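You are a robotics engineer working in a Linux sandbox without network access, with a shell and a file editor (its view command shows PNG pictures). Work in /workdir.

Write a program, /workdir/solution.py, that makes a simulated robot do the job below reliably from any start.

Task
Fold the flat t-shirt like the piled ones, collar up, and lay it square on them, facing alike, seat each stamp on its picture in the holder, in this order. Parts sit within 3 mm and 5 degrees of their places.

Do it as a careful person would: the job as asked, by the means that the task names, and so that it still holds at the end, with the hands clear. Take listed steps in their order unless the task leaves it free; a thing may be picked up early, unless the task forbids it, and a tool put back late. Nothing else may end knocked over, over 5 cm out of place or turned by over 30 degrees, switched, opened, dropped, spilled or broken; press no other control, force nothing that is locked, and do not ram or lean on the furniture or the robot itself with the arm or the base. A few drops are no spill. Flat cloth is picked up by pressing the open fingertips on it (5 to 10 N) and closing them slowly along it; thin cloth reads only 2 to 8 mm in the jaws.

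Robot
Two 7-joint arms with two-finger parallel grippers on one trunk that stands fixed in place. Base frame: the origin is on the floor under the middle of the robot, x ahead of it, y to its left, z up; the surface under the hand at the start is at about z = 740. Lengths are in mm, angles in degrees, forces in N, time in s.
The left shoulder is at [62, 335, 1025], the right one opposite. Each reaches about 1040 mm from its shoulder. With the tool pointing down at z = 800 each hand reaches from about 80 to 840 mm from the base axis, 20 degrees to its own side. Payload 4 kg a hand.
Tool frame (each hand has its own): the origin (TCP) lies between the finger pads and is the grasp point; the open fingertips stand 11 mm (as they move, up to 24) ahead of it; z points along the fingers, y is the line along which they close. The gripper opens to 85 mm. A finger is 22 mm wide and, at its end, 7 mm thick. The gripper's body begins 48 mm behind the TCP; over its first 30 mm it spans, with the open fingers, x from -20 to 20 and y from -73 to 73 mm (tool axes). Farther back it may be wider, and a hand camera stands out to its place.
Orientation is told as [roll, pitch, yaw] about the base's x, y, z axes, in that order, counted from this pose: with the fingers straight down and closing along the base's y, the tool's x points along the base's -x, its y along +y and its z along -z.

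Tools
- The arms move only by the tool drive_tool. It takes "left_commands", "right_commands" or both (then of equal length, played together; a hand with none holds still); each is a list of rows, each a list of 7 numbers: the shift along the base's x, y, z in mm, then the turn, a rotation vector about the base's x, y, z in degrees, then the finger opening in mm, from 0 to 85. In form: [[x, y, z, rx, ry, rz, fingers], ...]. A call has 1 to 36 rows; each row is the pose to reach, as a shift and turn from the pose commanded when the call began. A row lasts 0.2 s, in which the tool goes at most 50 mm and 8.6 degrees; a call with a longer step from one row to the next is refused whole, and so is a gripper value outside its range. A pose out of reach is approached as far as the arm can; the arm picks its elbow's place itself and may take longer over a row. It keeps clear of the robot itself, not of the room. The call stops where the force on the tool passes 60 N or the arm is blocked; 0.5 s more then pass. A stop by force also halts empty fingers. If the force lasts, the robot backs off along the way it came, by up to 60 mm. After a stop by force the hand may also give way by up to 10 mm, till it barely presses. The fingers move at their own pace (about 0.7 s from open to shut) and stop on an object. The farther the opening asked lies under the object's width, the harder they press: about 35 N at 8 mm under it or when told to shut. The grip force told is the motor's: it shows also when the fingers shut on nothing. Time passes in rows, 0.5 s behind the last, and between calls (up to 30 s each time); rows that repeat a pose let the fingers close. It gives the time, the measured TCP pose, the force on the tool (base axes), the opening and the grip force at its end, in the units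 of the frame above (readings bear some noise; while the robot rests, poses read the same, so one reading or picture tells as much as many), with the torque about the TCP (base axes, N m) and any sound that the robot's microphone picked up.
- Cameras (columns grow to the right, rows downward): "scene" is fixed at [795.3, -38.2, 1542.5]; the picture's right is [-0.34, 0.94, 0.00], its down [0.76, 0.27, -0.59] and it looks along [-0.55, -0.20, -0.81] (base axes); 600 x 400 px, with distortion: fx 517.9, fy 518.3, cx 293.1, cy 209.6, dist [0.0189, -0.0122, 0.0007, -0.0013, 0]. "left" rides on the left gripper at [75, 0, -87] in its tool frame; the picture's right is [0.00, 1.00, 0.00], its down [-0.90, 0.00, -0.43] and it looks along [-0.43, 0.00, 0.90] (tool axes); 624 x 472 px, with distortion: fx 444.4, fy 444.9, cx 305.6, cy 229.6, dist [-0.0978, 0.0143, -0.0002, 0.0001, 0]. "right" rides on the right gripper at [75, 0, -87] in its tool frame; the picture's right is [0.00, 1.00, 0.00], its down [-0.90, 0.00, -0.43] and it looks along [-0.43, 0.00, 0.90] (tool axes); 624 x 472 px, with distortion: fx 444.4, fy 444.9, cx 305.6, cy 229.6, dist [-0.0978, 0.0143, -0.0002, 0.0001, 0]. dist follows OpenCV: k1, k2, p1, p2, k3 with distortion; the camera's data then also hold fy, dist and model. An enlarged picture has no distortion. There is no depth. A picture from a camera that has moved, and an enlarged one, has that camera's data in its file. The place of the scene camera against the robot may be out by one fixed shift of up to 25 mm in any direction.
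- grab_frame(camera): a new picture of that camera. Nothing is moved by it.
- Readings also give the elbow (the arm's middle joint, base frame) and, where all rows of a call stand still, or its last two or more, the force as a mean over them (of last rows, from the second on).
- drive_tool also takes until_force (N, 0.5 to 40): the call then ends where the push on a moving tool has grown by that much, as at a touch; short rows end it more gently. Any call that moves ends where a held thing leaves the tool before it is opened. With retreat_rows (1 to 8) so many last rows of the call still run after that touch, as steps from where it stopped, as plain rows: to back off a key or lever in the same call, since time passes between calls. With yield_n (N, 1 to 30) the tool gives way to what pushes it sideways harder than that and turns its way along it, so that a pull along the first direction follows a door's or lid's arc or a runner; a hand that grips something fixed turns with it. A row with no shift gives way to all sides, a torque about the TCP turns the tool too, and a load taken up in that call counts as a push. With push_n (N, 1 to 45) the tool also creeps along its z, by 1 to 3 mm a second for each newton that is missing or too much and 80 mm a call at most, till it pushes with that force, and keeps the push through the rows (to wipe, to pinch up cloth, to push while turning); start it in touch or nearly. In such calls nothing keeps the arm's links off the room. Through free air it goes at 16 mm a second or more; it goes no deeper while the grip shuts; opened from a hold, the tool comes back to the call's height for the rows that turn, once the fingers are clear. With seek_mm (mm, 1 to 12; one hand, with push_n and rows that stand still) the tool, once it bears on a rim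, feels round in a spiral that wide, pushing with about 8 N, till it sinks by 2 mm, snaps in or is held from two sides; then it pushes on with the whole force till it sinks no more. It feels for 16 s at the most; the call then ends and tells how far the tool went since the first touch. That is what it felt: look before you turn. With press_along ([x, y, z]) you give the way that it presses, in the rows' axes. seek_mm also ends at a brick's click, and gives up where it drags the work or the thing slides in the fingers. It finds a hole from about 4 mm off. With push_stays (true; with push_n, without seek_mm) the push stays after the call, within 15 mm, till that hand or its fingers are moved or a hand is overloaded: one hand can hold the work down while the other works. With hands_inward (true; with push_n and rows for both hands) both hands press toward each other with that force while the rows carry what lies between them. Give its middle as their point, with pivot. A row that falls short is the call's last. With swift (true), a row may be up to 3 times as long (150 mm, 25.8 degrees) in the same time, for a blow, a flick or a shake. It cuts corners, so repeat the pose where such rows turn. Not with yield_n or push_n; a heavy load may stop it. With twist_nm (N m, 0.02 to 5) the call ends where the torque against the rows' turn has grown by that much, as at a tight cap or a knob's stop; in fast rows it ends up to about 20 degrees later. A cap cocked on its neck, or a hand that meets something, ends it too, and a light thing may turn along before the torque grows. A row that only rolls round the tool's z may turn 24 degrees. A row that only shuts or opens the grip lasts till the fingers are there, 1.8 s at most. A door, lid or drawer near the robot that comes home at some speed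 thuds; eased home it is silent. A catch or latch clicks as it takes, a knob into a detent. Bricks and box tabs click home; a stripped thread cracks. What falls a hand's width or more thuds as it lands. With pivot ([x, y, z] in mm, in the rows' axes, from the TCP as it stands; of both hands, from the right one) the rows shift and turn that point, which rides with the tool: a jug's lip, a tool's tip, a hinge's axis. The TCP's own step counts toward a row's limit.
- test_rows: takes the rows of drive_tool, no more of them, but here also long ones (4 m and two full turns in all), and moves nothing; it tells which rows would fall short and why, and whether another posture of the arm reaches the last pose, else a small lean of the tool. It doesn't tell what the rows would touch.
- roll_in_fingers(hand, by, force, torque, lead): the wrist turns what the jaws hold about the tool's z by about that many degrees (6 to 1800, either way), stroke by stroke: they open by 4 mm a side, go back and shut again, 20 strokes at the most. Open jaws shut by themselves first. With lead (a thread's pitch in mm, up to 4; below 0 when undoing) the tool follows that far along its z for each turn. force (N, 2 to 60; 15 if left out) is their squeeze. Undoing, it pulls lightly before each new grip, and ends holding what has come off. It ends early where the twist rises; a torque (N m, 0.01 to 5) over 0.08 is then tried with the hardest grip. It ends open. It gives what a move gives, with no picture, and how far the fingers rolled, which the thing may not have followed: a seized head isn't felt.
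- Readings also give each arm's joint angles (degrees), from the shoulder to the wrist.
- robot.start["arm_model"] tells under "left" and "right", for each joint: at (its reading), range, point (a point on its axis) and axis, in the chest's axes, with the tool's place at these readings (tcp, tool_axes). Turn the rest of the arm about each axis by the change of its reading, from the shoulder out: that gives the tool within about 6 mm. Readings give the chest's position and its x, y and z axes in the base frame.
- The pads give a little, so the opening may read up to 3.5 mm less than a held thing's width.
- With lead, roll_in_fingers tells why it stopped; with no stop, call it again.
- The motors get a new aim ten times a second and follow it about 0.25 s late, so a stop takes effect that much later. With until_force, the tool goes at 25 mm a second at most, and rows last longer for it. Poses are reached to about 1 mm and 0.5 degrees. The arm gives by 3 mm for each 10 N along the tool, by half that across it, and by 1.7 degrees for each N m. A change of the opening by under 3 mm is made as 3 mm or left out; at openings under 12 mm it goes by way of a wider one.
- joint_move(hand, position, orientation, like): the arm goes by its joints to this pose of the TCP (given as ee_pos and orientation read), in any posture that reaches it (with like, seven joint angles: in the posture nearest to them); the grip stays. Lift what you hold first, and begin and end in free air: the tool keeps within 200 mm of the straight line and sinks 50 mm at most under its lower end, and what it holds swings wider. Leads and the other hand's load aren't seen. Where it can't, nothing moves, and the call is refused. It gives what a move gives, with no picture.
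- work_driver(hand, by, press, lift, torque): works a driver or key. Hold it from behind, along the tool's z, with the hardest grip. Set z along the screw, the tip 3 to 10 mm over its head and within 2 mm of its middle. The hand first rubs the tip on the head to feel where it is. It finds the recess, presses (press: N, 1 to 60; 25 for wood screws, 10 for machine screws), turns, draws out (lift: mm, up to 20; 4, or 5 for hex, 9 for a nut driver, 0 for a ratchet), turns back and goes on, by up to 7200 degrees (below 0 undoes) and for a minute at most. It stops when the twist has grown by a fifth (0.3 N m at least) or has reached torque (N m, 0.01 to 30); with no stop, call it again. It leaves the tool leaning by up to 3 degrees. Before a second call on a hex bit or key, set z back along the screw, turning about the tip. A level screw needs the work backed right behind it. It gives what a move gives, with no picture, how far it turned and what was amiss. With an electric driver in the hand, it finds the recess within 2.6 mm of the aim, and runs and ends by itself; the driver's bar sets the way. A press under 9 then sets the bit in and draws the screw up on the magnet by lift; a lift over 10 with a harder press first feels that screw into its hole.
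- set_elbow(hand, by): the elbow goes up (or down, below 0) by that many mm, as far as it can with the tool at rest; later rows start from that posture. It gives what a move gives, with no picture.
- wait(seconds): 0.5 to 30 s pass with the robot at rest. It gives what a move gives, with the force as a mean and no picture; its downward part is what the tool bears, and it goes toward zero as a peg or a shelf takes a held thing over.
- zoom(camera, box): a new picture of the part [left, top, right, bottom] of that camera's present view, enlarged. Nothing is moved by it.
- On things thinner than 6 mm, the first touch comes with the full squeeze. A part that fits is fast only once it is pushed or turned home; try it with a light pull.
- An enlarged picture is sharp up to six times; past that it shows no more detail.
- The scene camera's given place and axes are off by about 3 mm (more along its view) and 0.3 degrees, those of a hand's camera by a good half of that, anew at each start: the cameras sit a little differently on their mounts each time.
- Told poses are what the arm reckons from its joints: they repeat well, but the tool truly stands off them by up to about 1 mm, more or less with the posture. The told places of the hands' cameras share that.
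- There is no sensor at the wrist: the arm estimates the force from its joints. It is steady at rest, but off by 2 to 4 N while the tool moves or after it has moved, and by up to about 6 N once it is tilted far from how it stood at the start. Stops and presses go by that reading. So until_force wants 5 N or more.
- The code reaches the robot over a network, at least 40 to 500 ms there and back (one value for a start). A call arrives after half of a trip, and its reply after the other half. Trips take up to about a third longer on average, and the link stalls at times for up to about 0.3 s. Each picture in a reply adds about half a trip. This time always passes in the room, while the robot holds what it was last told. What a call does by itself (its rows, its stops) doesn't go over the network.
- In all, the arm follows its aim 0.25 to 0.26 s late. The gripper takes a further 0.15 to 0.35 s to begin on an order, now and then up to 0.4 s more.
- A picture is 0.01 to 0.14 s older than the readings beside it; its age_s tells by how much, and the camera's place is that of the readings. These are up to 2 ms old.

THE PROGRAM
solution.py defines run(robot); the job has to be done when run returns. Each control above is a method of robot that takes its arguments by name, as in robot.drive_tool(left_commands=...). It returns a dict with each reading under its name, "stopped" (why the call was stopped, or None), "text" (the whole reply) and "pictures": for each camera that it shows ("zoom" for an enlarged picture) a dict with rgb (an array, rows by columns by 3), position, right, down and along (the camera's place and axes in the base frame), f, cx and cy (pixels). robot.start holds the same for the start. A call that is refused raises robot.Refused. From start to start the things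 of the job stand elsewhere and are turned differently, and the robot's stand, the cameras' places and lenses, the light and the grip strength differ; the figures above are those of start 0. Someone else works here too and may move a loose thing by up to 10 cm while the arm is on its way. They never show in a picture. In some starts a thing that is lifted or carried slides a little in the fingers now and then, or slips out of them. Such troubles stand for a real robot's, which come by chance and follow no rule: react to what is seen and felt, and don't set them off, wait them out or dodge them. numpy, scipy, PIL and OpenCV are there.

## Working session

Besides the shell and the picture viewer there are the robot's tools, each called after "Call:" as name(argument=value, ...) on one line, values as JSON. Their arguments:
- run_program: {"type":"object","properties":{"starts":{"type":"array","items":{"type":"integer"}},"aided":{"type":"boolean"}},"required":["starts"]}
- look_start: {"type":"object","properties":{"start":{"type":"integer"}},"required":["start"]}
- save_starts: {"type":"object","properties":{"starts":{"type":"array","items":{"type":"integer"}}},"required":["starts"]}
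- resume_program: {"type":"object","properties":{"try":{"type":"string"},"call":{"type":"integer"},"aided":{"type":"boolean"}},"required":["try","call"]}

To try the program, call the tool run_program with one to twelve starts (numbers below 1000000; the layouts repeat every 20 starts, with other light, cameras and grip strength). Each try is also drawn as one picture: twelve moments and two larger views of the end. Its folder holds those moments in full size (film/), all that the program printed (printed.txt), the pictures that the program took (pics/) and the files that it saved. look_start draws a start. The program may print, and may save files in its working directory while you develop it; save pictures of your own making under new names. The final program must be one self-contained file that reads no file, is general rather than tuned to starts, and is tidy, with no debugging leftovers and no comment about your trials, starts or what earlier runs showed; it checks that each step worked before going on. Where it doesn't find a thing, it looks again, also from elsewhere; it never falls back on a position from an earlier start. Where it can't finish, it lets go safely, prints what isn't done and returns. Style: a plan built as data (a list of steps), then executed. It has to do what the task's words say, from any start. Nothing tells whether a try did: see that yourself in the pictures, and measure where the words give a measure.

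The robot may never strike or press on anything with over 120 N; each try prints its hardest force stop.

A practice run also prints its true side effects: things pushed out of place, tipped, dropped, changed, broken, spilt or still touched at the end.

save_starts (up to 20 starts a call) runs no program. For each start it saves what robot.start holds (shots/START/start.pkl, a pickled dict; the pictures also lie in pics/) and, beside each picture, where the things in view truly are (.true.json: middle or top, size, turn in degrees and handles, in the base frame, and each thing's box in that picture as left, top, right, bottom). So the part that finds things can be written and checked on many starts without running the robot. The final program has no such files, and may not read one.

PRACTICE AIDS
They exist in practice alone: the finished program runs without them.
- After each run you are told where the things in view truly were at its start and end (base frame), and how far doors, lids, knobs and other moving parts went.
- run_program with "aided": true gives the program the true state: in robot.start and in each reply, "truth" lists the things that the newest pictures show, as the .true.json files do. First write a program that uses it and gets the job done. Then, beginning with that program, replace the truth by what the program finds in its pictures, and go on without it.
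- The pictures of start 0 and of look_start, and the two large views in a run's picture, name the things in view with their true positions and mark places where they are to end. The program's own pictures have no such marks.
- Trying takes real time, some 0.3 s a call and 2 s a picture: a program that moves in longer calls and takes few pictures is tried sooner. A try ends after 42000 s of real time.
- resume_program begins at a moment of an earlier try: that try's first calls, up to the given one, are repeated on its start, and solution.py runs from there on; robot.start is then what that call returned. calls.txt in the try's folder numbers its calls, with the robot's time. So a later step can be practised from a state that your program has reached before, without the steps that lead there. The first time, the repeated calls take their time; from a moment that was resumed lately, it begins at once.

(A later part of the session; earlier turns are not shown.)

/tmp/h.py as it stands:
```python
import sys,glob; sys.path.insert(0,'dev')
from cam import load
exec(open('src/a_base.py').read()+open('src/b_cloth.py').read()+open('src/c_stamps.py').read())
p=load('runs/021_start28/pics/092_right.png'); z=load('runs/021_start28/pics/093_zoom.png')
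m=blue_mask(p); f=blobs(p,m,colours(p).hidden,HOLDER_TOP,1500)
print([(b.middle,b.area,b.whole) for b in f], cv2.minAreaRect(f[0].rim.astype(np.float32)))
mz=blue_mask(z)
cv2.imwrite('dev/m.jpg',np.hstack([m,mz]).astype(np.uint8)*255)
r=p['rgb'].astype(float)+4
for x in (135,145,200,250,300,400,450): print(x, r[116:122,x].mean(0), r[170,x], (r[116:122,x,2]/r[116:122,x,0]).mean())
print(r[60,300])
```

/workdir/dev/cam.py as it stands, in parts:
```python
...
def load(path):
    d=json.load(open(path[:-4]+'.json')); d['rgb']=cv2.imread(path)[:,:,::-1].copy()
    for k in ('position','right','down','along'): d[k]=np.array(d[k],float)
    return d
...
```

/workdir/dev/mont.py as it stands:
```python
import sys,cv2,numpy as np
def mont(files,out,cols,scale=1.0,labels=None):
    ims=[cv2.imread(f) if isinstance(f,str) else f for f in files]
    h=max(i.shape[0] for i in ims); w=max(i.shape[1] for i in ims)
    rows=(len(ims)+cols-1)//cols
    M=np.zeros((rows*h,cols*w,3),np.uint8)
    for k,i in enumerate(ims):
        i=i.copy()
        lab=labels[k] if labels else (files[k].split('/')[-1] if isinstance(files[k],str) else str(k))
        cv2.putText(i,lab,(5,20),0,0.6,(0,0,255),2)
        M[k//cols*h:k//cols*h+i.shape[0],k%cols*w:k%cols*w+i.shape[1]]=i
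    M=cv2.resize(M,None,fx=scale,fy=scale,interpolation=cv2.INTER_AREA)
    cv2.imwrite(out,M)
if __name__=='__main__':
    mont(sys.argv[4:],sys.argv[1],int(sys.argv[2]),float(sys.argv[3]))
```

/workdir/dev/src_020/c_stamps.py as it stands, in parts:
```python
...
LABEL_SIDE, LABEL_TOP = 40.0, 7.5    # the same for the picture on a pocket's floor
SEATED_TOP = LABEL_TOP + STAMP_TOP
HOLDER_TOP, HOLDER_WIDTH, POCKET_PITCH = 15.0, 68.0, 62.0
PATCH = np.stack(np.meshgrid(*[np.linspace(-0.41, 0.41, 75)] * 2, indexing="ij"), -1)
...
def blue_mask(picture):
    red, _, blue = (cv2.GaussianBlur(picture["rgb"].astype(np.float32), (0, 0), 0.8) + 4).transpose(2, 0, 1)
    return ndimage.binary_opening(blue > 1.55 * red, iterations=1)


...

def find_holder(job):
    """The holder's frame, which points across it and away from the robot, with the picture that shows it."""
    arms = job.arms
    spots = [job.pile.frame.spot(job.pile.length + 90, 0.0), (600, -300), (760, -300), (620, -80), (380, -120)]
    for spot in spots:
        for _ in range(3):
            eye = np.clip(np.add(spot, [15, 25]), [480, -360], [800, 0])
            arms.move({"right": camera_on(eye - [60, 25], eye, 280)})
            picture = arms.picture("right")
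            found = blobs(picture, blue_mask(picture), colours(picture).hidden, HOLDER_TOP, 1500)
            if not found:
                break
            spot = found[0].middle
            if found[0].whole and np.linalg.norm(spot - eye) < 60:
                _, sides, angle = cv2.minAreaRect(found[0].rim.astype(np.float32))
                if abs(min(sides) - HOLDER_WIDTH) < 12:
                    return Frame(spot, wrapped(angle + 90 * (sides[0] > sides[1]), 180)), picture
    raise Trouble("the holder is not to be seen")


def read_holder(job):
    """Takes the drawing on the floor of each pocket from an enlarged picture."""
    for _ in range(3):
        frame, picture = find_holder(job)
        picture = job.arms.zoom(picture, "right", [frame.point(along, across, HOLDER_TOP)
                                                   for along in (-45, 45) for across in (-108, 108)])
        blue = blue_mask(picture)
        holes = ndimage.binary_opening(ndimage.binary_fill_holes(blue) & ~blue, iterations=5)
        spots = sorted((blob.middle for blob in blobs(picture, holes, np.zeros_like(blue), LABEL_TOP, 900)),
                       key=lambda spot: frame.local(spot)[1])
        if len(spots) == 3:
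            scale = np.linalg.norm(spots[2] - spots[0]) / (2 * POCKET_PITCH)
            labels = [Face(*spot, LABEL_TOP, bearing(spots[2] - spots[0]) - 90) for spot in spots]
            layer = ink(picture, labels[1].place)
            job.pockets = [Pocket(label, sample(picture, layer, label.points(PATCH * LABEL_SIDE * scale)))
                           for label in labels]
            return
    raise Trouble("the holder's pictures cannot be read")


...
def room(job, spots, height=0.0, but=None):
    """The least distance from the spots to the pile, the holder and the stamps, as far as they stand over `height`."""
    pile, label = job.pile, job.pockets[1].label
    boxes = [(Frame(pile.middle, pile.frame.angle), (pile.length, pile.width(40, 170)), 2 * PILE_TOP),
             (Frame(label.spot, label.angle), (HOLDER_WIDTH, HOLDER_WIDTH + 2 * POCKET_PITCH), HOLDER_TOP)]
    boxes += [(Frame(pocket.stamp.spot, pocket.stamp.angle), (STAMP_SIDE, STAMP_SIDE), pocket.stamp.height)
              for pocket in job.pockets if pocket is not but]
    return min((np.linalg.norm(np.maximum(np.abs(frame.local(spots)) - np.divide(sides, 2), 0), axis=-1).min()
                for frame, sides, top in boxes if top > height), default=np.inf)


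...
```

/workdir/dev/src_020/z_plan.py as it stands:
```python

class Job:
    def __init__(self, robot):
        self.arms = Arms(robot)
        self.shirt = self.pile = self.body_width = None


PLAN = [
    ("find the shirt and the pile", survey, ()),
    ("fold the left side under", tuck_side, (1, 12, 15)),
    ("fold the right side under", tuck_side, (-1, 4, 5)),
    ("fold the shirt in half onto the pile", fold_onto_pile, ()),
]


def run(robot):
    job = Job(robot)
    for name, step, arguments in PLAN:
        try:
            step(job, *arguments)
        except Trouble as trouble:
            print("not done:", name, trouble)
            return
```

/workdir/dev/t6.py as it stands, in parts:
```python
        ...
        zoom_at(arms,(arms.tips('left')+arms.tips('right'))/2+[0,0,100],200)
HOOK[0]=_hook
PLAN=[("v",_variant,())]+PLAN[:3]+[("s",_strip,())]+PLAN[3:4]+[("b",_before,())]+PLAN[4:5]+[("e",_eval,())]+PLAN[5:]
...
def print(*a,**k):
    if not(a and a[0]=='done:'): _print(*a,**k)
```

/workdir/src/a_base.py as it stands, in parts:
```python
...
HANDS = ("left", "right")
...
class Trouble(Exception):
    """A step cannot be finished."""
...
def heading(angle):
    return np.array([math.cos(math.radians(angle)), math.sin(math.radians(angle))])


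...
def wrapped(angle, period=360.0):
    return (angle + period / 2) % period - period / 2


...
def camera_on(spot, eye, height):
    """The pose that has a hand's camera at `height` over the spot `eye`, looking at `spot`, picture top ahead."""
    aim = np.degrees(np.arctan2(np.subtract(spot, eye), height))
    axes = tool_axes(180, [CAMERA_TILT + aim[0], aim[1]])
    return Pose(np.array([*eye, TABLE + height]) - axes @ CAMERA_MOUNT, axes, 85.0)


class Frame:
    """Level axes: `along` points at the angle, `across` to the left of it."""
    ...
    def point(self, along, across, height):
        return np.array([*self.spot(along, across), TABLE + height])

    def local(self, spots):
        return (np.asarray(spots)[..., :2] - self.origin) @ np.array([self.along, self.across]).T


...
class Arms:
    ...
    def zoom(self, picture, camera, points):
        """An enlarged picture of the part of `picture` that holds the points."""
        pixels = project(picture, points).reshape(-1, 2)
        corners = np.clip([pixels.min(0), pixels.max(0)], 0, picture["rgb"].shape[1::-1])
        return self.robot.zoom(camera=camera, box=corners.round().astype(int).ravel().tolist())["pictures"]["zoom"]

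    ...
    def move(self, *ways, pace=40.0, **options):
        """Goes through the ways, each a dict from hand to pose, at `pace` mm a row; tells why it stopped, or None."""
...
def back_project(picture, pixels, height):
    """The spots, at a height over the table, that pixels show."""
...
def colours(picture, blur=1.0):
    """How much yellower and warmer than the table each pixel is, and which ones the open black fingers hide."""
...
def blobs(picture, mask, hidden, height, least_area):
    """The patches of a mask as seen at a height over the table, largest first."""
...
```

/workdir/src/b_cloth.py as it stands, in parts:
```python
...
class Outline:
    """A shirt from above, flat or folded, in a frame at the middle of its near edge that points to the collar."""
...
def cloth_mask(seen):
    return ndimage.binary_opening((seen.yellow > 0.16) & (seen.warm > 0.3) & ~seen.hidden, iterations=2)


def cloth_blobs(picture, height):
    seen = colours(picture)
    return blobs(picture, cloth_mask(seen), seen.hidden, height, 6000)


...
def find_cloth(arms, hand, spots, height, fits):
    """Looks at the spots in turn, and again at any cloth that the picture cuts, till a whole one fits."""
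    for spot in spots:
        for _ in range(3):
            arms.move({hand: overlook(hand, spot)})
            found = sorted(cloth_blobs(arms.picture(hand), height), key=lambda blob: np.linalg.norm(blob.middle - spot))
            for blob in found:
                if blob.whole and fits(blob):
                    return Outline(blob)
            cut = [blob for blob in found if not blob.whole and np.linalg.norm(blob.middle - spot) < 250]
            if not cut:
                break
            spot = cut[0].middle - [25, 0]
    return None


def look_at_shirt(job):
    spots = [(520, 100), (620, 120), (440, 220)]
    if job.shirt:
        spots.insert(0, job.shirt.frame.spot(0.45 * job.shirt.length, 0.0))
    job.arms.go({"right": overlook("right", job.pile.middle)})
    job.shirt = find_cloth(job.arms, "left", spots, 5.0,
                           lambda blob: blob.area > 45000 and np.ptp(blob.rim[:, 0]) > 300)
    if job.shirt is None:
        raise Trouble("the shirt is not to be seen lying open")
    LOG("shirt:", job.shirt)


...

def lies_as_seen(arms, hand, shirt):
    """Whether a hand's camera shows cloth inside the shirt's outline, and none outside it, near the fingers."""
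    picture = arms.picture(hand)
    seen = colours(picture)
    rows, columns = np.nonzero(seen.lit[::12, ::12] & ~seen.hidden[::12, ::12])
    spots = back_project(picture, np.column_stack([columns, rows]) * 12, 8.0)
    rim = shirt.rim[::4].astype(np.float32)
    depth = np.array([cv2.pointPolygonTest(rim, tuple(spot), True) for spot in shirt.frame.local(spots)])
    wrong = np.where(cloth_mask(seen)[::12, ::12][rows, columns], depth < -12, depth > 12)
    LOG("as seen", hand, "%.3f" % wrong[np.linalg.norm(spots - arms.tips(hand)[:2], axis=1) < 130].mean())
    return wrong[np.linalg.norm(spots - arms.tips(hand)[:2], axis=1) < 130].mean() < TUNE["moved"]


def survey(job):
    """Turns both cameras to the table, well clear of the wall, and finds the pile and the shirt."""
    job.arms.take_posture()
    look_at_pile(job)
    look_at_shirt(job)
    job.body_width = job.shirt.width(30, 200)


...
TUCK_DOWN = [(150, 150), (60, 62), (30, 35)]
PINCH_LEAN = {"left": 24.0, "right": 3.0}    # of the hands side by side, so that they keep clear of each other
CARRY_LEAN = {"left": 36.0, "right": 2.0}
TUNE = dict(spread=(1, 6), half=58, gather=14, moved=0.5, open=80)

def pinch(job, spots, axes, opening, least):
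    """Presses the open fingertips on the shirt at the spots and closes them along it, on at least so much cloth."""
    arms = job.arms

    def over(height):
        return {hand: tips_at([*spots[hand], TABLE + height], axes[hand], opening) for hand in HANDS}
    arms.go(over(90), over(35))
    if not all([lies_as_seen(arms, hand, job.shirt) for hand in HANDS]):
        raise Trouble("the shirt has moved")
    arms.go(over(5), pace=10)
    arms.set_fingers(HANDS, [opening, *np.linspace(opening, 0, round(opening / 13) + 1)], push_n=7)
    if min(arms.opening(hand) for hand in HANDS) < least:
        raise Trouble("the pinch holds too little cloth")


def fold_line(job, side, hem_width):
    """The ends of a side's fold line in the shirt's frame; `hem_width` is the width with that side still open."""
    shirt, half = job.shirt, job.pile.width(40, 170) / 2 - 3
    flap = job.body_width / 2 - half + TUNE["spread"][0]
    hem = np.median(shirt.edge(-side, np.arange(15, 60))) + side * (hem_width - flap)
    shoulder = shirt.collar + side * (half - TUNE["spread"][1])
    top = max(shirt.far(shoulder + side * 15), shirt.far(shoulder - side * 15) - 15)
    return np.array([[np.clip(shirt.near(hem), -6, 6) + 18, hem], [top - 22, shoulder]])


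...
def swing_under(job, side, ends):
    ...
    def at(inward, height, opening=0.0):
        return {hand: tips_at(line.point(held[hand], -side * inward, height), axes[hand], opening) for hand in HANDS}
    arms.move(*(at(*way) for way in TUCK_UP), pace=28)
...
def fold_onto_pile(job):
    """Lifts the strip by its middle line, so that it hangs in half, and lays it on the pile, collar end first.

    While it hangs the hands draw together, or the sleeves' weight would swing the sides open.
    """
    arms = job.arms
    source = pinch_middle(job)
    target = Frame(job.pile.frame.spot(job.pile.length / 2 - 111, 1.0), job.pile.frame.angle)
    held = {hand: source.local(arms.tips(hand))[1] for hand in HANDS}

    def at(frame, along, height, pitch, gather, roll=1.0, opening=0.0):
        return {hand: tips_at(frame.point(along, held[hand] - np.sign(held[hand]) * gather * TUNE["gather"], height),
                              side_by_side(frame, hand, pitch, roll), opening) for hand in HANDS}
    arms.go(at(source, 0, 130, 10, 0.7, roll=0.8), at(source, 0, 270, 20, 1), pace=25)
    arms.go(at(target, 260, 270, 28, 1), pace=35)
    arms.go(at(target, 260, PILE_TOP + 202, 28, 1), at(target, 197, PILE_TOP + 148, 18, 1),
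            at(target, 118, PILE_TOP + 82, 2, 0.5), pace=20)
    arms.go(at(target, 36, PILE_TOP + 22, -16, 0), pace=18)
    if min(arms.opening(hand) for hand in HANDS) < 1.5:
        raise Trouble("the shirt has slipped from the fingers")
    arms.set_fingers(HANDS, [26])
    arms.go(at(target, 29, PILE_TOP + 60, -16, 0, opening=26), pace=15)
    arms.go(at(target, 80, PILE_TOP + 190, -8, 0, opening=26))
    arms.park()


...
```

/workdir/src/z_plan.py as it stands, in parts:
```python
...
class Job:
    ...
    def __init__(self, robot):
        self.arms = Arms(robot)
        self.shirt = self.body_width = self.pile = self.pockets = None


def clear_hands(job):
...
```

View /workdir/dev/m.jpg

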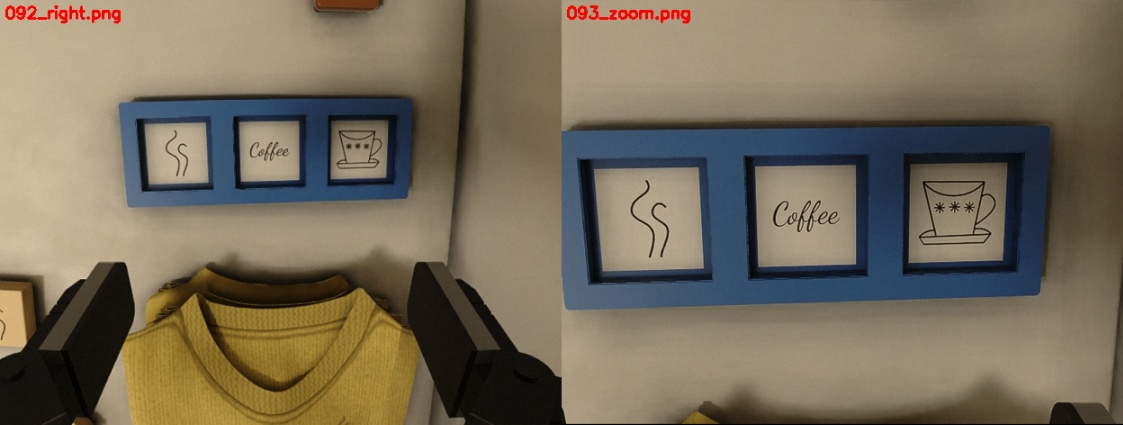

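```bash
cd /workdir; sed -i 's/np.hstack(\[m,mz\])/np.hstack([m[:470],mz[:470]])/' /tmp/h.py; python3 /tmp/h.py
cat > /tmp/h2.py <<'E'
import sys,glob,re; sys.path.insert(0,'dev')
from cam import load
exec(open('src/a_base.py').read()+open('src/b_cloth.py').read()+open('src/c_stamps.py').read())
for d in sorted(glob.glob('runs/021_*')+glob.glob('runs/016_*')+glob.glob('runs/015_*')):
    P=[p for p in map(load,sorted(glob.glob(d+'/pics/*_right.png'))) if abs(p['position'][2]-1020)<4]
    if not P: continue
    p=P[0]; r,g,b=(cv2.GaussianBlur(p['rgb'].astype(np.float32),(0,0),.8)+4).transpose(2,0,1)
    q=b/r; m=ndimage.binary_opening(q>1.2,iterations=1); lab,n=ndimage.label(m); k=np.argmax(np.bincount(lab.ravel())[1:])+1
    c=ndimage.binary_erosion(lab==k,iterations=2); c2=colours(p)
    t=c2.lit&~m&(np.abs(c2.yellow)<.05)&(np.abs(c2.warm)<.15)
    out=~ndimage.binary_dilation(ndimage.binary_fill_holes(lab==k),iterations=4)
    print(d[5:].ljust(14),'blue',np.percentile(q[c],[.5,5,50]).round(2),'table',np.percentile(q[t],[50,99.5]).round(2),'other',np.percentile(q[out],[99,99.9]).round(2))
E
python3 /tmp/h2.py
```

```text
[(array([ 562.94728526, -366.55557209]), 10266.121259362902, True)] ((561.797607421875, -349.26983642578125), (192.0459747314453, 68.07903289794922), 89.98328399658203)
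135 [ 75.33333333 101.5        130.        ] [145. 140. 130.] 1.7257452189031135
145 [ 73.83333333 101.16666667 129.16666667] [ 89. 110. 134.] 1.749596857131104
200 [ 64.          93.33333333 122.66666667] [106.  89.  69.] 1.9168807465682465
250 [ 58.33333333  88.33333333 120.5       ] [ 60.  89. 120.] 2.0662633595482958
300 [ 49.83333333  78.33333333 111.        ] [152. 138. 118.] 2.2280098706149123
400 [36.16666667 52.         75.66666667] [162. 147. 121.] 2.0938325543588703
450 [33.5 45.5 66.5] [35. 52. 78.] 1.9851455733808674
[177. 162. 133.]
015_start12    blue [1.52 1.63 2.17] table [0.78 0.85] other [0.81 0.84]
015_start13    blue [1.59 1.72 2.39] table [0.86 0.93] other [0.89 0.9 ]
015_start15    blue [1.73 1.85 2.45] table [0.86 0.92] other [0.88 0.9 ]
015_start17    blue [1.85 2.01 2.67] table [0.89 0.97] other [0.93 0.99]
015_start18    blue [1.46 1.55 2.05] table [0.76 0.82] other [0.78 0.8 ]
015_start2     blue [1.48 1.56 2.18] table [0.87 0.94] other [0.9  0.91]
015_start3     blue [1.39 1.48 2.07] table [0.76 0.82] other [0.78 0.81]
015_start34    blue [1.57 1.74 2.18] table [0.73 0.79] other [0.78 0.82]
015_start39    blue [1.51 1.58 2.2 ] table [0.81 0.88] other [0.83 0.84]
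015_start5     blue [1.77 1.99 2.89] table [0.98 1.05] other [1.02 1.08]
015_start8     blue [1.67 1.91 2.63] table [0.88 0.94] other [0.91 0.94]
015_start9     blue [1.65 1.77 2.27] table [0.81 0.88] other [0.84 0.88]
016_start12    blue [1.52 1.63 2.17] table [0.78 0.85] other [0.81 0.84]
016_start14    blue [1.72 1.85 2.41] table [0.85 0.91] other [0.88 0.95]
016_start15    blue [1.74 1.86 2.45] table [0.86 0.92] other [0.88 0.9 ]
016_start17    blue [1.86 2.01 2.66] table [0.89 0.97] other [0.93 0.99]
016_start19    blue [1.56 1.63 2.22] table [0.83 0.9 ] other [0.88 0.89]
016_start3     blue [1.39 1.47 2.07] table [0.76 0.82] other [0.78 0.81]
016_start5     blue [1.77 1.98 2.88] table [0.98 1.05] other [1.02 1.07]
016_start8     blue [1.67 1.91 2.64] table [0.88 0.94] other [0.91 0.94]
021_start20    blue [1.68 1.78 2.27] table [0.82 0.92] other [0.91 0.92]
021_start21    blue [1.49 1.59 2.05] table [0.78 0.84] other [0.8  0.81]
021_start22    blue [1.44 1.71 2.36] table [0.81 0.87] other [0.86 0.93]
021_start25    blue [1.69 1.85 2.57] table [0.88 0.95] other [0.91 0.95]
021_start27    blue [1.56 1.67 2.22] table [0.81 0.87] other [0.83 0.84]
021_start28    blue [1.32 1.46 2.03] table [0.75 0.82] other [0.78 0.79]
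021_start29    blue [1.72 1.87 2.43] table [0.86 0.92] other [0.89 0.93]
021_start31    blue [1.52 1.8  2.27] table [0.78 0.84] other [0.8  0.83]
021_start33    blue [1.52 1.62 2.24] table [0.82 0.89] other [0.84 0.86]
021_start35    blue [1.44 1.51 2.01] table [0.76 0.83] other [0.79 0.8 ]
021_start36    blue [1.67 1.87 2.36] table [0.8  0.85] other [0.84 0.86]
021_start44    blue [1.81 1.92 2.45] table [0.86 0.92] other [0.88 0.92]
```

View /workdir/dev/m.jpg

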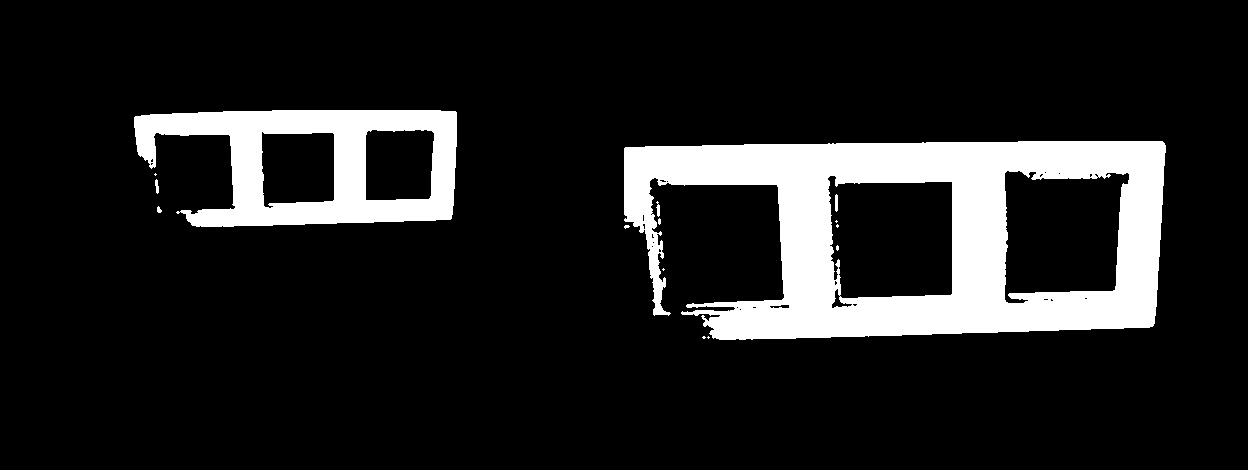

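```bash
cd /workdir; python3 - <<'E'
s=open('src/c_stamps.py').read()
s=s.replace('''    red, _, blue = (cv2.GaussianBlur(picture["rgb"].astype(np.float32), (0, 0), 0.8) + 4).transpose(2, 0, 1)
    return ndimage.binary_opening(blue > 1.55 * red, iterations=1)
''','''    """The pixels that are much bluer than the grey ones."""
    red, _, blue = (cv2.GaussianBlur(picture["rgb"].astype(np.float32), (0, 0), 0.8) + 4).transpose(2, 0, 1)
    ratio = blue / red
    grey = ratio[(ratio > 0.6) & (ratio < 1.25)]
    return ndimage.binary_opening(ratio > max(1.12, 1.42 * np.median(grey) if grey.size else 0), iterations=1)
''')
old=s[s.index('def find_holder(job):'):s.index('def read_holder(job):')]
new='''def find_holder(job, offset=(15, 25)):
    """The holder's frame, which points across it and away from the robot, with a picture from `offset` beside it."""
    arms = job.arms
    spots = [job.pile.frame.spot(job.pile.length + 90, 0.0), (600, -300), (760, -300), (620, -80), (380, -120)]
    for spot in spots:
        for _ in range(3):
            eye = np.clip(np.add(spot, offset), [480, -360], [800, 0])
            arms.move({"right": camera_on(eye - [60, 25], eye, 280)})
            picture = arms.picture("right")
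            found = blobs(picture, blue_mask(picture), colours(picture).hidden, HOLDER_TOP, 1500)
            if not found:
                break
            spot, sides, angle = cv2.minAreaRect(found[0].rim.astype(np.float32))
            fits = np.abs(np.subtract(sorted(sides), HOLDER_SIDES)).max() < 12
            if fits and found[0].whole and np.linalg.norm(spot - eye) < np.linalg.norm(offset) + 50:
                return Frame(spot, wrapped(angle + 90 * (sides[0] > sides[1]), 180)), picture
    raise Trouble("the holder is not to be seen")


'''
s=s.replace(old,new)
s=s.replace('''    for _ in range(3):
        frame, picture = find_holder(job)
''','''    for offset in ((15, 25), (45, 10), (-5, 45), (45, 50)):
        frame, picture = find_holder(job, offset)
''')
s=s.replace("HOLDER_TOP, HOLDER_WIDTH, POCKET_PITCH = 15.0, 68.0, 62.0","HOLDER_TOP, HOLDER_SIDES, POCKET_PITCH = 15.0, (68.0, 192.0), 62.0")
s=s.replace("(HOLDER_WIDTH, HOLDER_WIDTH + 2 * POCKET_PITCH)","HOLDER_SIDES")
open('src/c_stamps.py','w').write(s)
E
grep -n HOLDER_WIDTH src/*.py
cat > /tmp/h3.py <<'E'
import sys,glob,re; sys.path.insert(0,'dev')
from cam import load
exec(open('src/a_base.py').read()+open('src/b_cloth.py').read()+open('src/c_stamps.py').read())
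for d in sorted(glob.glob('runs/021_*')+glob.glob('runs/015_*')):
    F=sorted(glob.glob(d+'/pics/*.png'))
    for i,f in enumerate(F[:-1]):
        if f.endswith('right.png') and F[i+1].endswith('zoom.png') and abs(load(f)['position'][2]-1020)<4: break
    p=load(f); z=load(F[i+1])
    b=blobs(p,blue_mask(p),colours(p).hidden,HOLDER_TOP,1500); spot,sides,a=cv2.minAreaRect(b[0].rim.astype(np.float32))
    fr=Frame(spot, wrapped(a + 90 * (sides[0] > sides[1]), 180))
    blue=blue_mask(z); holes = ndimage.binary_opening(ndimage.binary_fill_holes(blue) & ~blue, iterations=5)
    H=blobs(z,holes,np.zeros_like(blue),LABEL_TOP,900)
    print(d[5:].ljust(12),len(b),np.round(sorted(sides),1),round(b[0].area),'%.1f'%fr.angle,[(*fr.local(h.middle).round(1).tolist(),round(h.area)) for h in H])
E
python3 /tmp/h3.py; grep -A12 -B12 "missed" runs/021_start27/printed.txt | head -5; grep -n "grasp\|measure \|#grip" runs/021_start27/dbg.txt | cut -c1-150 | head -30
```

```text
015_start12  1 [ 69.4 193.9] 13203 0.1 [(-0.1, -62.5, 1667), (-0.1, -0.1, 1640), (0.0, 62.3, 1635)]
015_start13  1 [ 68.9 192.2] 13031 -0.2 [(-0.2, -61.4, 1630), (-0.4, 0.3, 1603), (-0.5, 62.2, 1602)]
015_start15  1 [ 69.6 193.9] 13265 -0.1 [(-0.2, -62.4, 1629), (-0.6, 62.7, 1615), (-0.4, 0.1, 1611)]
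015_start17  1 [ 69.1 192.3] 13077 -0.1 [(-0.5, -61.8, 1591), (-0.6, 0.1, 1591), (-0.7, 62.2, 1587)]
015_start18  1 [ 69.5 194.7] 13312 -0.1 [(-0.3, -62.8, 1685), (-0.4, -0.0, 1662), (-0.5, 62.9, 1655)]
015_start2   1 [ 69.2 193. ] 13119 -0.2 [(-0.3, 62.6, 1626), (-0.3, -62.0, 1616), (-0.3, 0.2, 1612)]
015_start3   1 [ 69.5 193.8] 13226 0.2 [(-0.3, -62.4, 1656), (-0.6, 62.8, 1640), (-0.5, 0.2, 1638)]
015_start34  1 [ 69.2 193.5] 13183 -0.1 [(-0.4, -62.4, 1662), (-0.5, -0.0, 1630), (-0.6, 62.5, 1617)]
015_start39  1 [ 70.1 195.6] 13483 -0.4 [(-0.3, -62.8, 1678), (-0.5, 0.3, 1661), (-0.6, 63.4, 1657)]
015_start5   1 [ 69.5 193. ] 13176 0.2 [(-0.4, -62.0, 1616), (-0.6, 62.3, 1596), (-0.5, 0.2, 1593)]
015_start8   1 [ 68.7 191.7] 12943 -0.2 [(-0.2, -61.4, 1597), (-0.3, 0.3, 1577), (-0.5, 62.0, 1570)]
015_start9   1 [ 69.5 193.8] 13228 0.0 [(-0.3, -62.3, 1661), (-0.4, 0.2, 1633), (-0.6, 62.7, 1629)]
021_start20  1 [ 69.  193.2] 13127 0.1 [(-0.3, -62.1, 1635), (-0.4, 0.1, 1614), (-0.4, 62.4, 1612)]
021_start21  1 [ 69.3 194.3] 13252 -0.0 [(-1.1, -62.4, 1641), (-1.2, 0.2, 1624), (-1.4, 62.7, 1620)]
021_start22  1 [ 69.5 192.7] 13131 0.1 [(-0.4, -61.8, 1617), (-0.6, 0.3, 1598), (-0.6, 62.4, 1592)]
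021_start25  1 [ 69.6 193.7] 13259 0.1 [(-0.4, -62.2, 1635), (-0.4, 0.3, 1611), (-0.5, 62.7, 1602)]
021_start27  1 [ 69.9 195.8] 13459 -0.2 [(-0.1, -63.2, 1679), (-0.3, -0.0, 1649), (-0.3, 63.2, 1648)]
021_start28  1 [ 69.2 193.6] 13178 -0.1 [(-0.1, -62.3, 1637), (-0.5, 62.7, 1622), (-0.3, 0.2, 1621)]
021_start29  1 [ 70.1 195.9] 13521 0.1 [(-0.2, -63.2, 1665), (-0.3, -0.1, 1649), (-0.4, 63.2, 1642)]
021_start31  1 [ 69.4 193.8] 13238 -0.1 [(-0.1, -62.5, 1654), (-0.3, 0.0, 1624), (-0.4, 62.5, 1611)]
021_start33  1 [ 68.7 191.9] 12959 -0.1 [(-0.2, -61.7, 1587), (-0.4, 0.1, 1576), (-0.6, 62.1, 1575)]
021_start35  1 [ 68.7 192.5] 13023 -0.0 [(-0.2, -62.0, 1652), (-0.3, 0.1, 1627), (-0.4, 62.4, 1626)]
021_start36  1 [ 68.7 191.8] 12973 -0.0 [(-0.3, -62.1, 1603), (-0.3, -0.2, 1582), (-0.3, 61.8, 1571)]
021_start44  1 [ 69.3 193.4] 13194 0.1 [(-0.2, -62.4, 1626), (-0.3, 0.0, 1607), (-0.4, 62.4, 1604)]
laid shirt: edges within 11 mm and size within 7 mm of the pile's, collar 2 mm off its middle
trying again: the fingers missed the stamp
66:measure [ 393.2 -159.6   22.6    8.9   -0.2    0.4] 1.0
68:measure [ 610.8 -408.3   11.8   -0.    -0.     0.4] 1.0
70:measure [ 393.6 -159.7   22.5    9.    -0.1    0.3] 1.0
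71:grasp [ 394. -161.   19.    9.    0.    0.] True
72:  #grip_sta t169 w1723 r 394 -162 776 F -0 -1 -0 op 57.4 E 231 -180 1379 j7 95 
73:  #grip_sta t171 w1725 r 394 -161 745 F 1 -0 -1 op 57.4 E 257 -170 1361 j7 97 
74:  #grip_sta t173 w1726 r 393 -161 745 F 1 -0 -1 op 44.8 E 256 -170 1361 j7 97 
87:measure [ 610.9 -408.2   30.7    0.1   -0.1    0.1] 1.0
89:measure [ 324.5 -182.9   22.1    8.6    0.2   -0.1] 1.0
91:measure [ 610.7 -346.4   12.5   -0.2    0.2    0.2] 1.0
93:measure [ 324.7 -182.8   22.5    8.7    0.    -0. ] 1.0
94:grasp [ 325. -184.   19.    9.    0.    0.] True
95:  #grip_sta t202 w1754 r 325 -185 775 F -1 -1 0 op 56.6 E 206 -205 1399 j7 91 
96:  #grip_sta t204 w1755 r 325 -183 744 F 0 -1 1 op 56.6 E 242 -198 1380 j7 95 
97:  #grip_sta t206 w1756 r 325 -184 745 F 0 -1 0 op 44.8 E 242 -199 1381 j7 95 
110:measure [ 610.3 -347.    30.8    0.1    0.1    0. ] 1.0
112:measure [ 477.9 -122.4   23.3   -2.6   -0.1   -0.1] 1.0
114:measure [ 611.3 -284.3   12.3   -0.1   -0.3   -0.7] 1.0
116:measure [ 478.  -122.4   23.4   -2.5   -0.2   -0.1] 1.0
117:grasp [ 478. -124.   19.   -3.    0.    0.] True
118:  #grip_sta t233 w1782 r 478 -124 775 F -1 -1 -0 op 56.6 E 276 -164 1346 j7 78 
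119:  #grip_sta t235 w1783 r 478 -124 744 F -0 -1 0 op 56.6 E 291 -155 1330 j7 80 
120:  #grip_sta t237 w1784 r 478 -124 745 F -1 -1 0 op 36.1 E 291 -155 1330 j7 80 
124:measure None 0.69
127:measure [518.7 -48.6  23.    1.3  -0.1  -0.2] 1.0
129:measure [ 611.2 -284.4   12.5   -0.2   -0.2   -0.4] 1.0
131:measure [518.5 -48.9  23.2   1.4  -0.2   0.2] 1.0
132:grasp [519. -51.  19.   1.   0.   0.] True
133:  #grip_sta t258 w1802 r 518 -51 775 F 1 -1 -0 op 57.4 E 289 -122 1311 j7 76 
134:  #grip_sta t260 w1804 r 518 -51 745 F 0 -0 -0 op 56.6 E 301 -117 1296 j7 76 
```

```bash
cd /workdir; grep -l "0.063" runs/021_*/dbg.txt; cat > /tmp/mv.py <<'E'
import sys,glob,re,types,copy; sys.path.insert(0,'dev')
from cam import load
exec(open('src/a_base.py').read()+open('src/b_cloth.py').read())
val=[0]
def LOG(a,h,v): val[0]=float(v)
import json
R={}
for d in sorted(glob.glob('runs/021_*'))[::2]:
    F=[f for f in sorted(glob.glob(d+'/pics/*.png'))[3:] if 'left' in f or 'right' in f]; P=[load(f) for f in F]
    k=0
    for i,p in enumerate(P[:-1]):
        if 'left' in F[i] and p['position'][2]>1280:
            sh=Outline([b for b in cloth_blobs(p,5.) if b.area>45000 and np.ptp(b.rim[:,0])>300][0])
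        if 'left' in F[i] and p['position'][2]<930 and 'right' in F[i+1] and P[i+1]['position'][2]<930 and k<3:
            pics=dict(left=p,right=P[i+1])
            def tips(h):
                q=pics[h]; y=q['right']; x=-.43*q['along']-.9*q['down']; z=.9*q['along']-.43*q['down']
                return q['position']-75*x+111*z
            arms=types.SimpleNamespace(picture=lambda h:pics[h],tips=tips)
            for dist in (0,20,35,70):
                for a in range(0,360,90) if dist else [0]:
                    s=copy.copy(sh); s.frame=Frame(sh.frame.origin+dist*heading(a),sh.frame.angle); v=[]
                    for h in HANDS: lies_as_seen(arms,h,s); v.append(val[0])
                    R.setdefault((k,dist,a),[]).append(max(v))
            k+=1
for k in range(3):
    for dist in (0,20,35,70): print(k,dist,*['%d: %.2f-%.2f'%(a,min(R[k,dist,a]),max(R[k,dist,a])) for a in (range(0,360,90) if dist else [0])],sep='  ')
E
python3 /tmp/mv.py
```

```text
runs/021_start25/dbg.txt
0  0  0: 0.01-0.02
0  20  0: 0.05-0.07  90: 0.02-0.04  180: 0.06-0.07  270: 0.02-0.04
0  35  0: 0.15-0.17  90: 0.06-0.09  180: 0.14-0.17  270: 0.08-0.10
0  70  0: 0.38-0.41  90: 0.09-0.11  180: 0.30-0.32  270: 0.21-0.25
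1  0  0: 0.01-0.02
1  20  0: 0.04-0.08  90: 0.02-0.04  180: 0.05-0.08  270: 0.02-0.04
1  35  0: 0.15-0.19  90: 0.07-0.10  180: 0.14-0.17  270: 0.08-0.09
1  70  0: 0.39-0.43  90: 0.20-0.24  180: 0.29-0.33  270: 0.11-0.12
2  0  0: 0.01-0.02
2  20  0: 0.01-0.02  90: 0.04-0.07  180: 0.01-0.02  270: 0.05-0.10
2  35  0: 0.01-0.02  90: 0.18-0.21  180: 0.01-0.02  270: 0.16-0.20
2  70  0: 0.01-0.02  90: 0.47-0.52  180: 0.01-0.02  270: 0.34-0.38
```

```bash
cd /workdir; grep "as seen" runs/021_start25/dbg.txt; cat > /tmp/v.py <<'E'
import sys,glob; sys.path.insert(0,'dev')
from cam import load
exec(open('src/a_base.py').read()+open('src/b_cloth.py').read())
d='runs/021_start25'
F=[f for f in sorted(glob.glob(d+'/pics/*.png'))[3:] if ('left' in f or 'right' in f) and load(f)['position'][2]<930][:6]
T=[]
for f in F:
    p=load(f); s=colours(p); im=p['rgb'].copy(); m=cloth_mask(s)
    im[m^ndimage.binary_erosion(m,iterations=2)]=(255,0,0); im[~s.lit|s.hidden]//=3; T.append(cv2.resize(im,None,fx=.7,fy=.7))
z=sorted(glob.glob(d+'/pics/*zoom.png'))[0]
cv2.imwrite('dev/m.jpg',np.vstack([np.hstack(T[0::2]),np.hstack(T[1::2])])[...,::-1])
E
python3 /tmp/v.py; python3 dev/mont.py dev/m2.jpg 2 1.0 $(for s in 25 31 33 36; do ls runs/021_start$s/pics/*zoom.png | head -1; done)
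```

```text
as seen left 0.015
as seen right 0.000
as seen left 0.015
as seen right 0.001
as seen left 0.063
as seen right 0.013
```

View /workdir/dev/m.jpg

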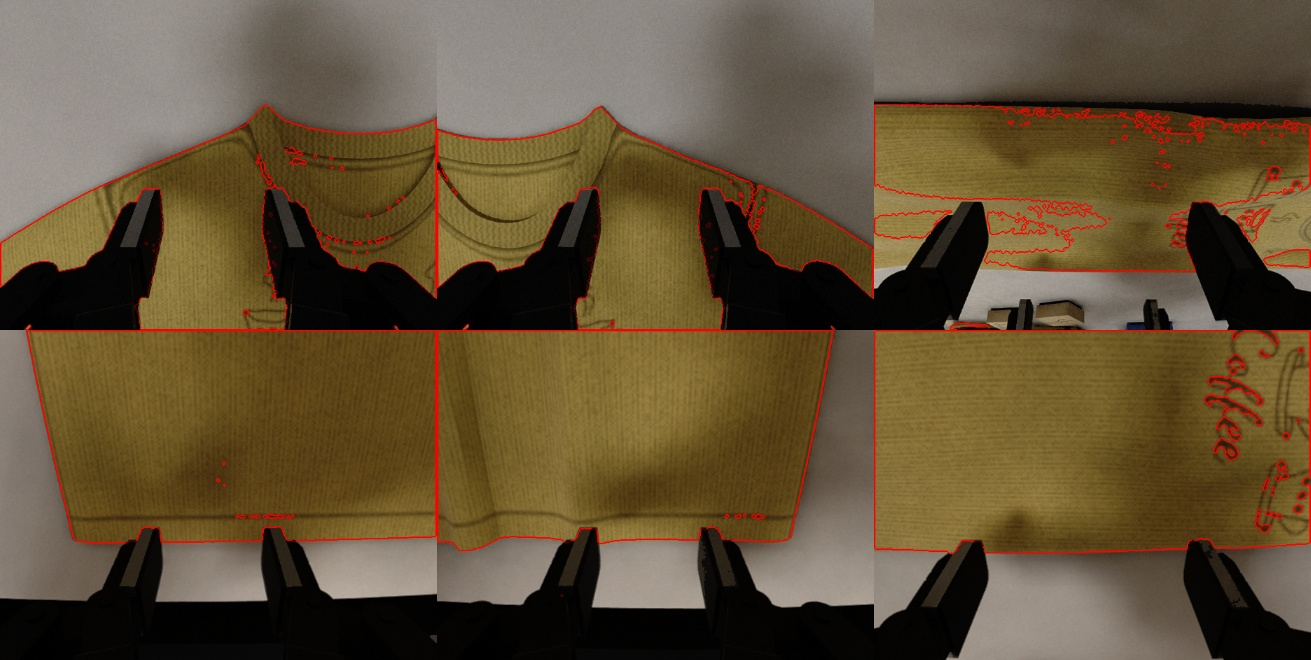

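View /workdir/dev/m2.jpg

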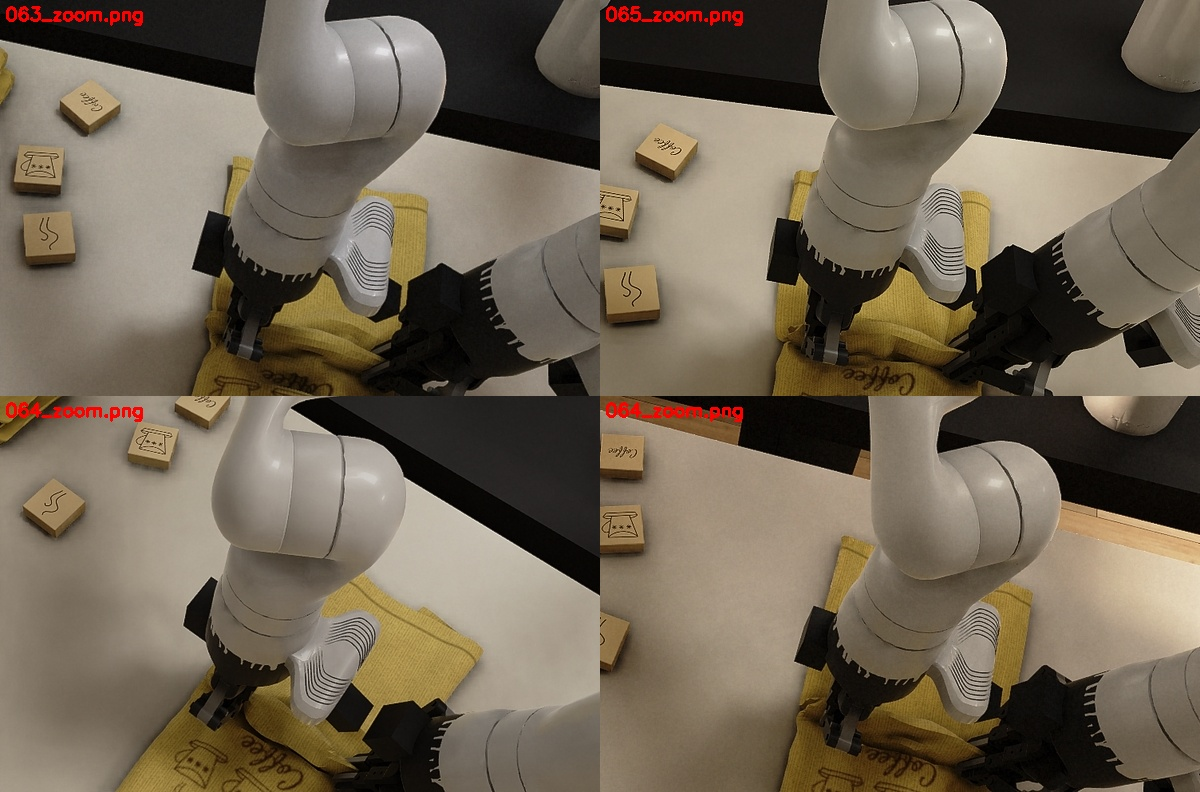

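```bash
cd /workdir; python3 - <<'E'
s=open('src/b_cloth.py').read()
old=s[s.index('def lies_as_seen'):s.index('def survey')]
new='''def lies_as_seen(arms, hand, shirt):
    """Whether, near the fingers, a hand's camera shows no table inside the shirt's outline and no cloth outside."""
    picture = arms.picture(hand)
    seen = colours(picture)
    pixels = np.argwhere((seen.lit & ~seen.hidden)[::12, ::12]) * 12
    spots = back_project(picture, pixels[:, ::-1], 8.0)
    near = np.linalg.norm(spots - arms.tips(hand)[:2], axis=1) < 130
    rim, pixels = shirt.rim[::4].astype(np.float32), tuple(pixels[near].T)
    depth = np.array([cv2.pointPolygonTest(rim, tuple(spot), True) for spot in shirt.frame.local(spots[near])])
    wrong = (cloth_mask(seen)[pixels] & (depth < -12)) | ((seen.warm[pixels] < 0.22) & (depth > 12))
    LOG("as seen", hand, "%.3f" % wrong.mean())
    return wrong.sum() <= 0.04 * wrong.size


'''
s=s.replace(old,new)
s=s.replace('''    job.shirt = find_cloth(job.arms, "left", spots, 5.0,
                           lambda blob: blob.area > 45000 and np.ptp(blob.rim[:, 0]) > 300)
    if job.shirt is None:
        raise Trouble("the shirt is not to be seen lying open")
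''','''    shirt = find_cloth(job.arms, "left", spots, 5.0, lambda blob: blob.area > 45000 and np.ptp(blob.rim[:, 0]) > 300)
    if shirt is None:
        raise Trouble("the shirt is not to be seen lying open")
    job.shirt_stayed = job.shirt is not None and np.linalg.norm(shirt.middle - job.shirt.middle) < 4
    job.shirt = shirt
''')
s=s.replace('''    if not all([lies_as_seen(arms, hand, job.shirt) for hand in HANDS]):''','''    if not job.shirt_stayed and not all(lies_as_seen(arms, hand, job.shirt) for hand in HANDS):''')
s=s.replace('TUNE = dict(spread=(1, 6), half=58, gather=14, moved=0.5, open=80)','TUNE = dict(spread={1: (-7, -4), -1: (1, 7)}, half=60, gather=14, open=80, far={1: 1.0, -1: 1.0})')
s=s.replace('TUNE["spread"][0]','TUNE["spread"][side][0]').replace('TUNE["spread"][1]','TUNE["spread"][side][1]')
s=s.replace('line.point(held[hand], -side * inward, height)','line.point(held[hand], -side * inward * TUNE["far"][side], height)')
s=s.replace('PINCH_LEAN = {"left": 24.0, "right": 3.0} ','PINCH_LEAN = {"left": 24.0, "right": 2.0} ')
s=s.replace("job.pile.length / 2 - 111, 1.0","job.pile.length / 2 - 105, 0.0")
open('src/b_cloth.py','w').write(s)
s=open('src/z_plan.py').read()
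s=s.replace('''self.pockets = None
''','''self.pockets = None
        self.shirt_stayed = False   # whether two looks in a row showed the shirt in the same place
''')
open('src/z_plan.py','w').write(s)
E
python3 /tmp/mv.py; sed -i 's/\[::2\]:/[1::2]:/' /tmp/mv.py; python3 /tmp/mv.py | grep -E '^. +0 '
cat > dev/v.py <<'E'

KINDS=dict(H={},I=dict(spread={1:(-10,-7),-1:(-2,4)},far={1:1.0,-1:1.06},gather=16),J=dict(gather=10))
VARIANTS={40:'H',64:'H',97:'H',48:'H',60:'I',84:'I',117:'I',68:'I',80:'J',104:'J',137:'J',88:'J'}
E
sed -i 's/^HOOK\[0\]=_hook/#HOOK[0]=_hook/' dev/t6.py; ./build.sh dbg.py v.py t6.py
```

```text
0  0  0: 0.01-0.01
0  20  0: 0.04-0.06  90: 0.01-0.04  180: 0.05-0.07  270: 0.02-0.04
0  35  0: 0.15-0.16  90: 0.06-0.09  180: 0.14-0.17  270: 0.08-0.10
0  70  0: 0.38-0.40  90: 0.08-0.11  180: 0.30-0.32  270: 0.21-0.25
1  0  0: 0.01-0.01
1  20  0: 0.04-0.07  90: 0.02-0.04  180: 0.04-0.08  270: 0.02-0.04
1  35  0: 0.14-0.17  90: 0.07-0.10  180: 0.14-0.17  270: 0.07-0.08
1  70  0: 0.38-0.41  90: 0.20-0.24  180: 0.29-0.33  270: 0.10-0.12
2  0  0: 0.00-0.01
2  20  0: 0.00-0.01  90: 0.03-0.06  180: 0.00-0.01  270: 0.04-0.09
2  35  0: 0.00-0.01  90: 0.11-0.17  180: 0.00-0.01  270: 0.15-0.19
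2  70  0: 0.00-0.01  90: 0.40-0.49  180: 0.00-0.01  270: 0.33-0.37
0  0  0: 0.01-0.02
1  0  0: 0.01-0.01
2  0  0: 0.01-0.01
```

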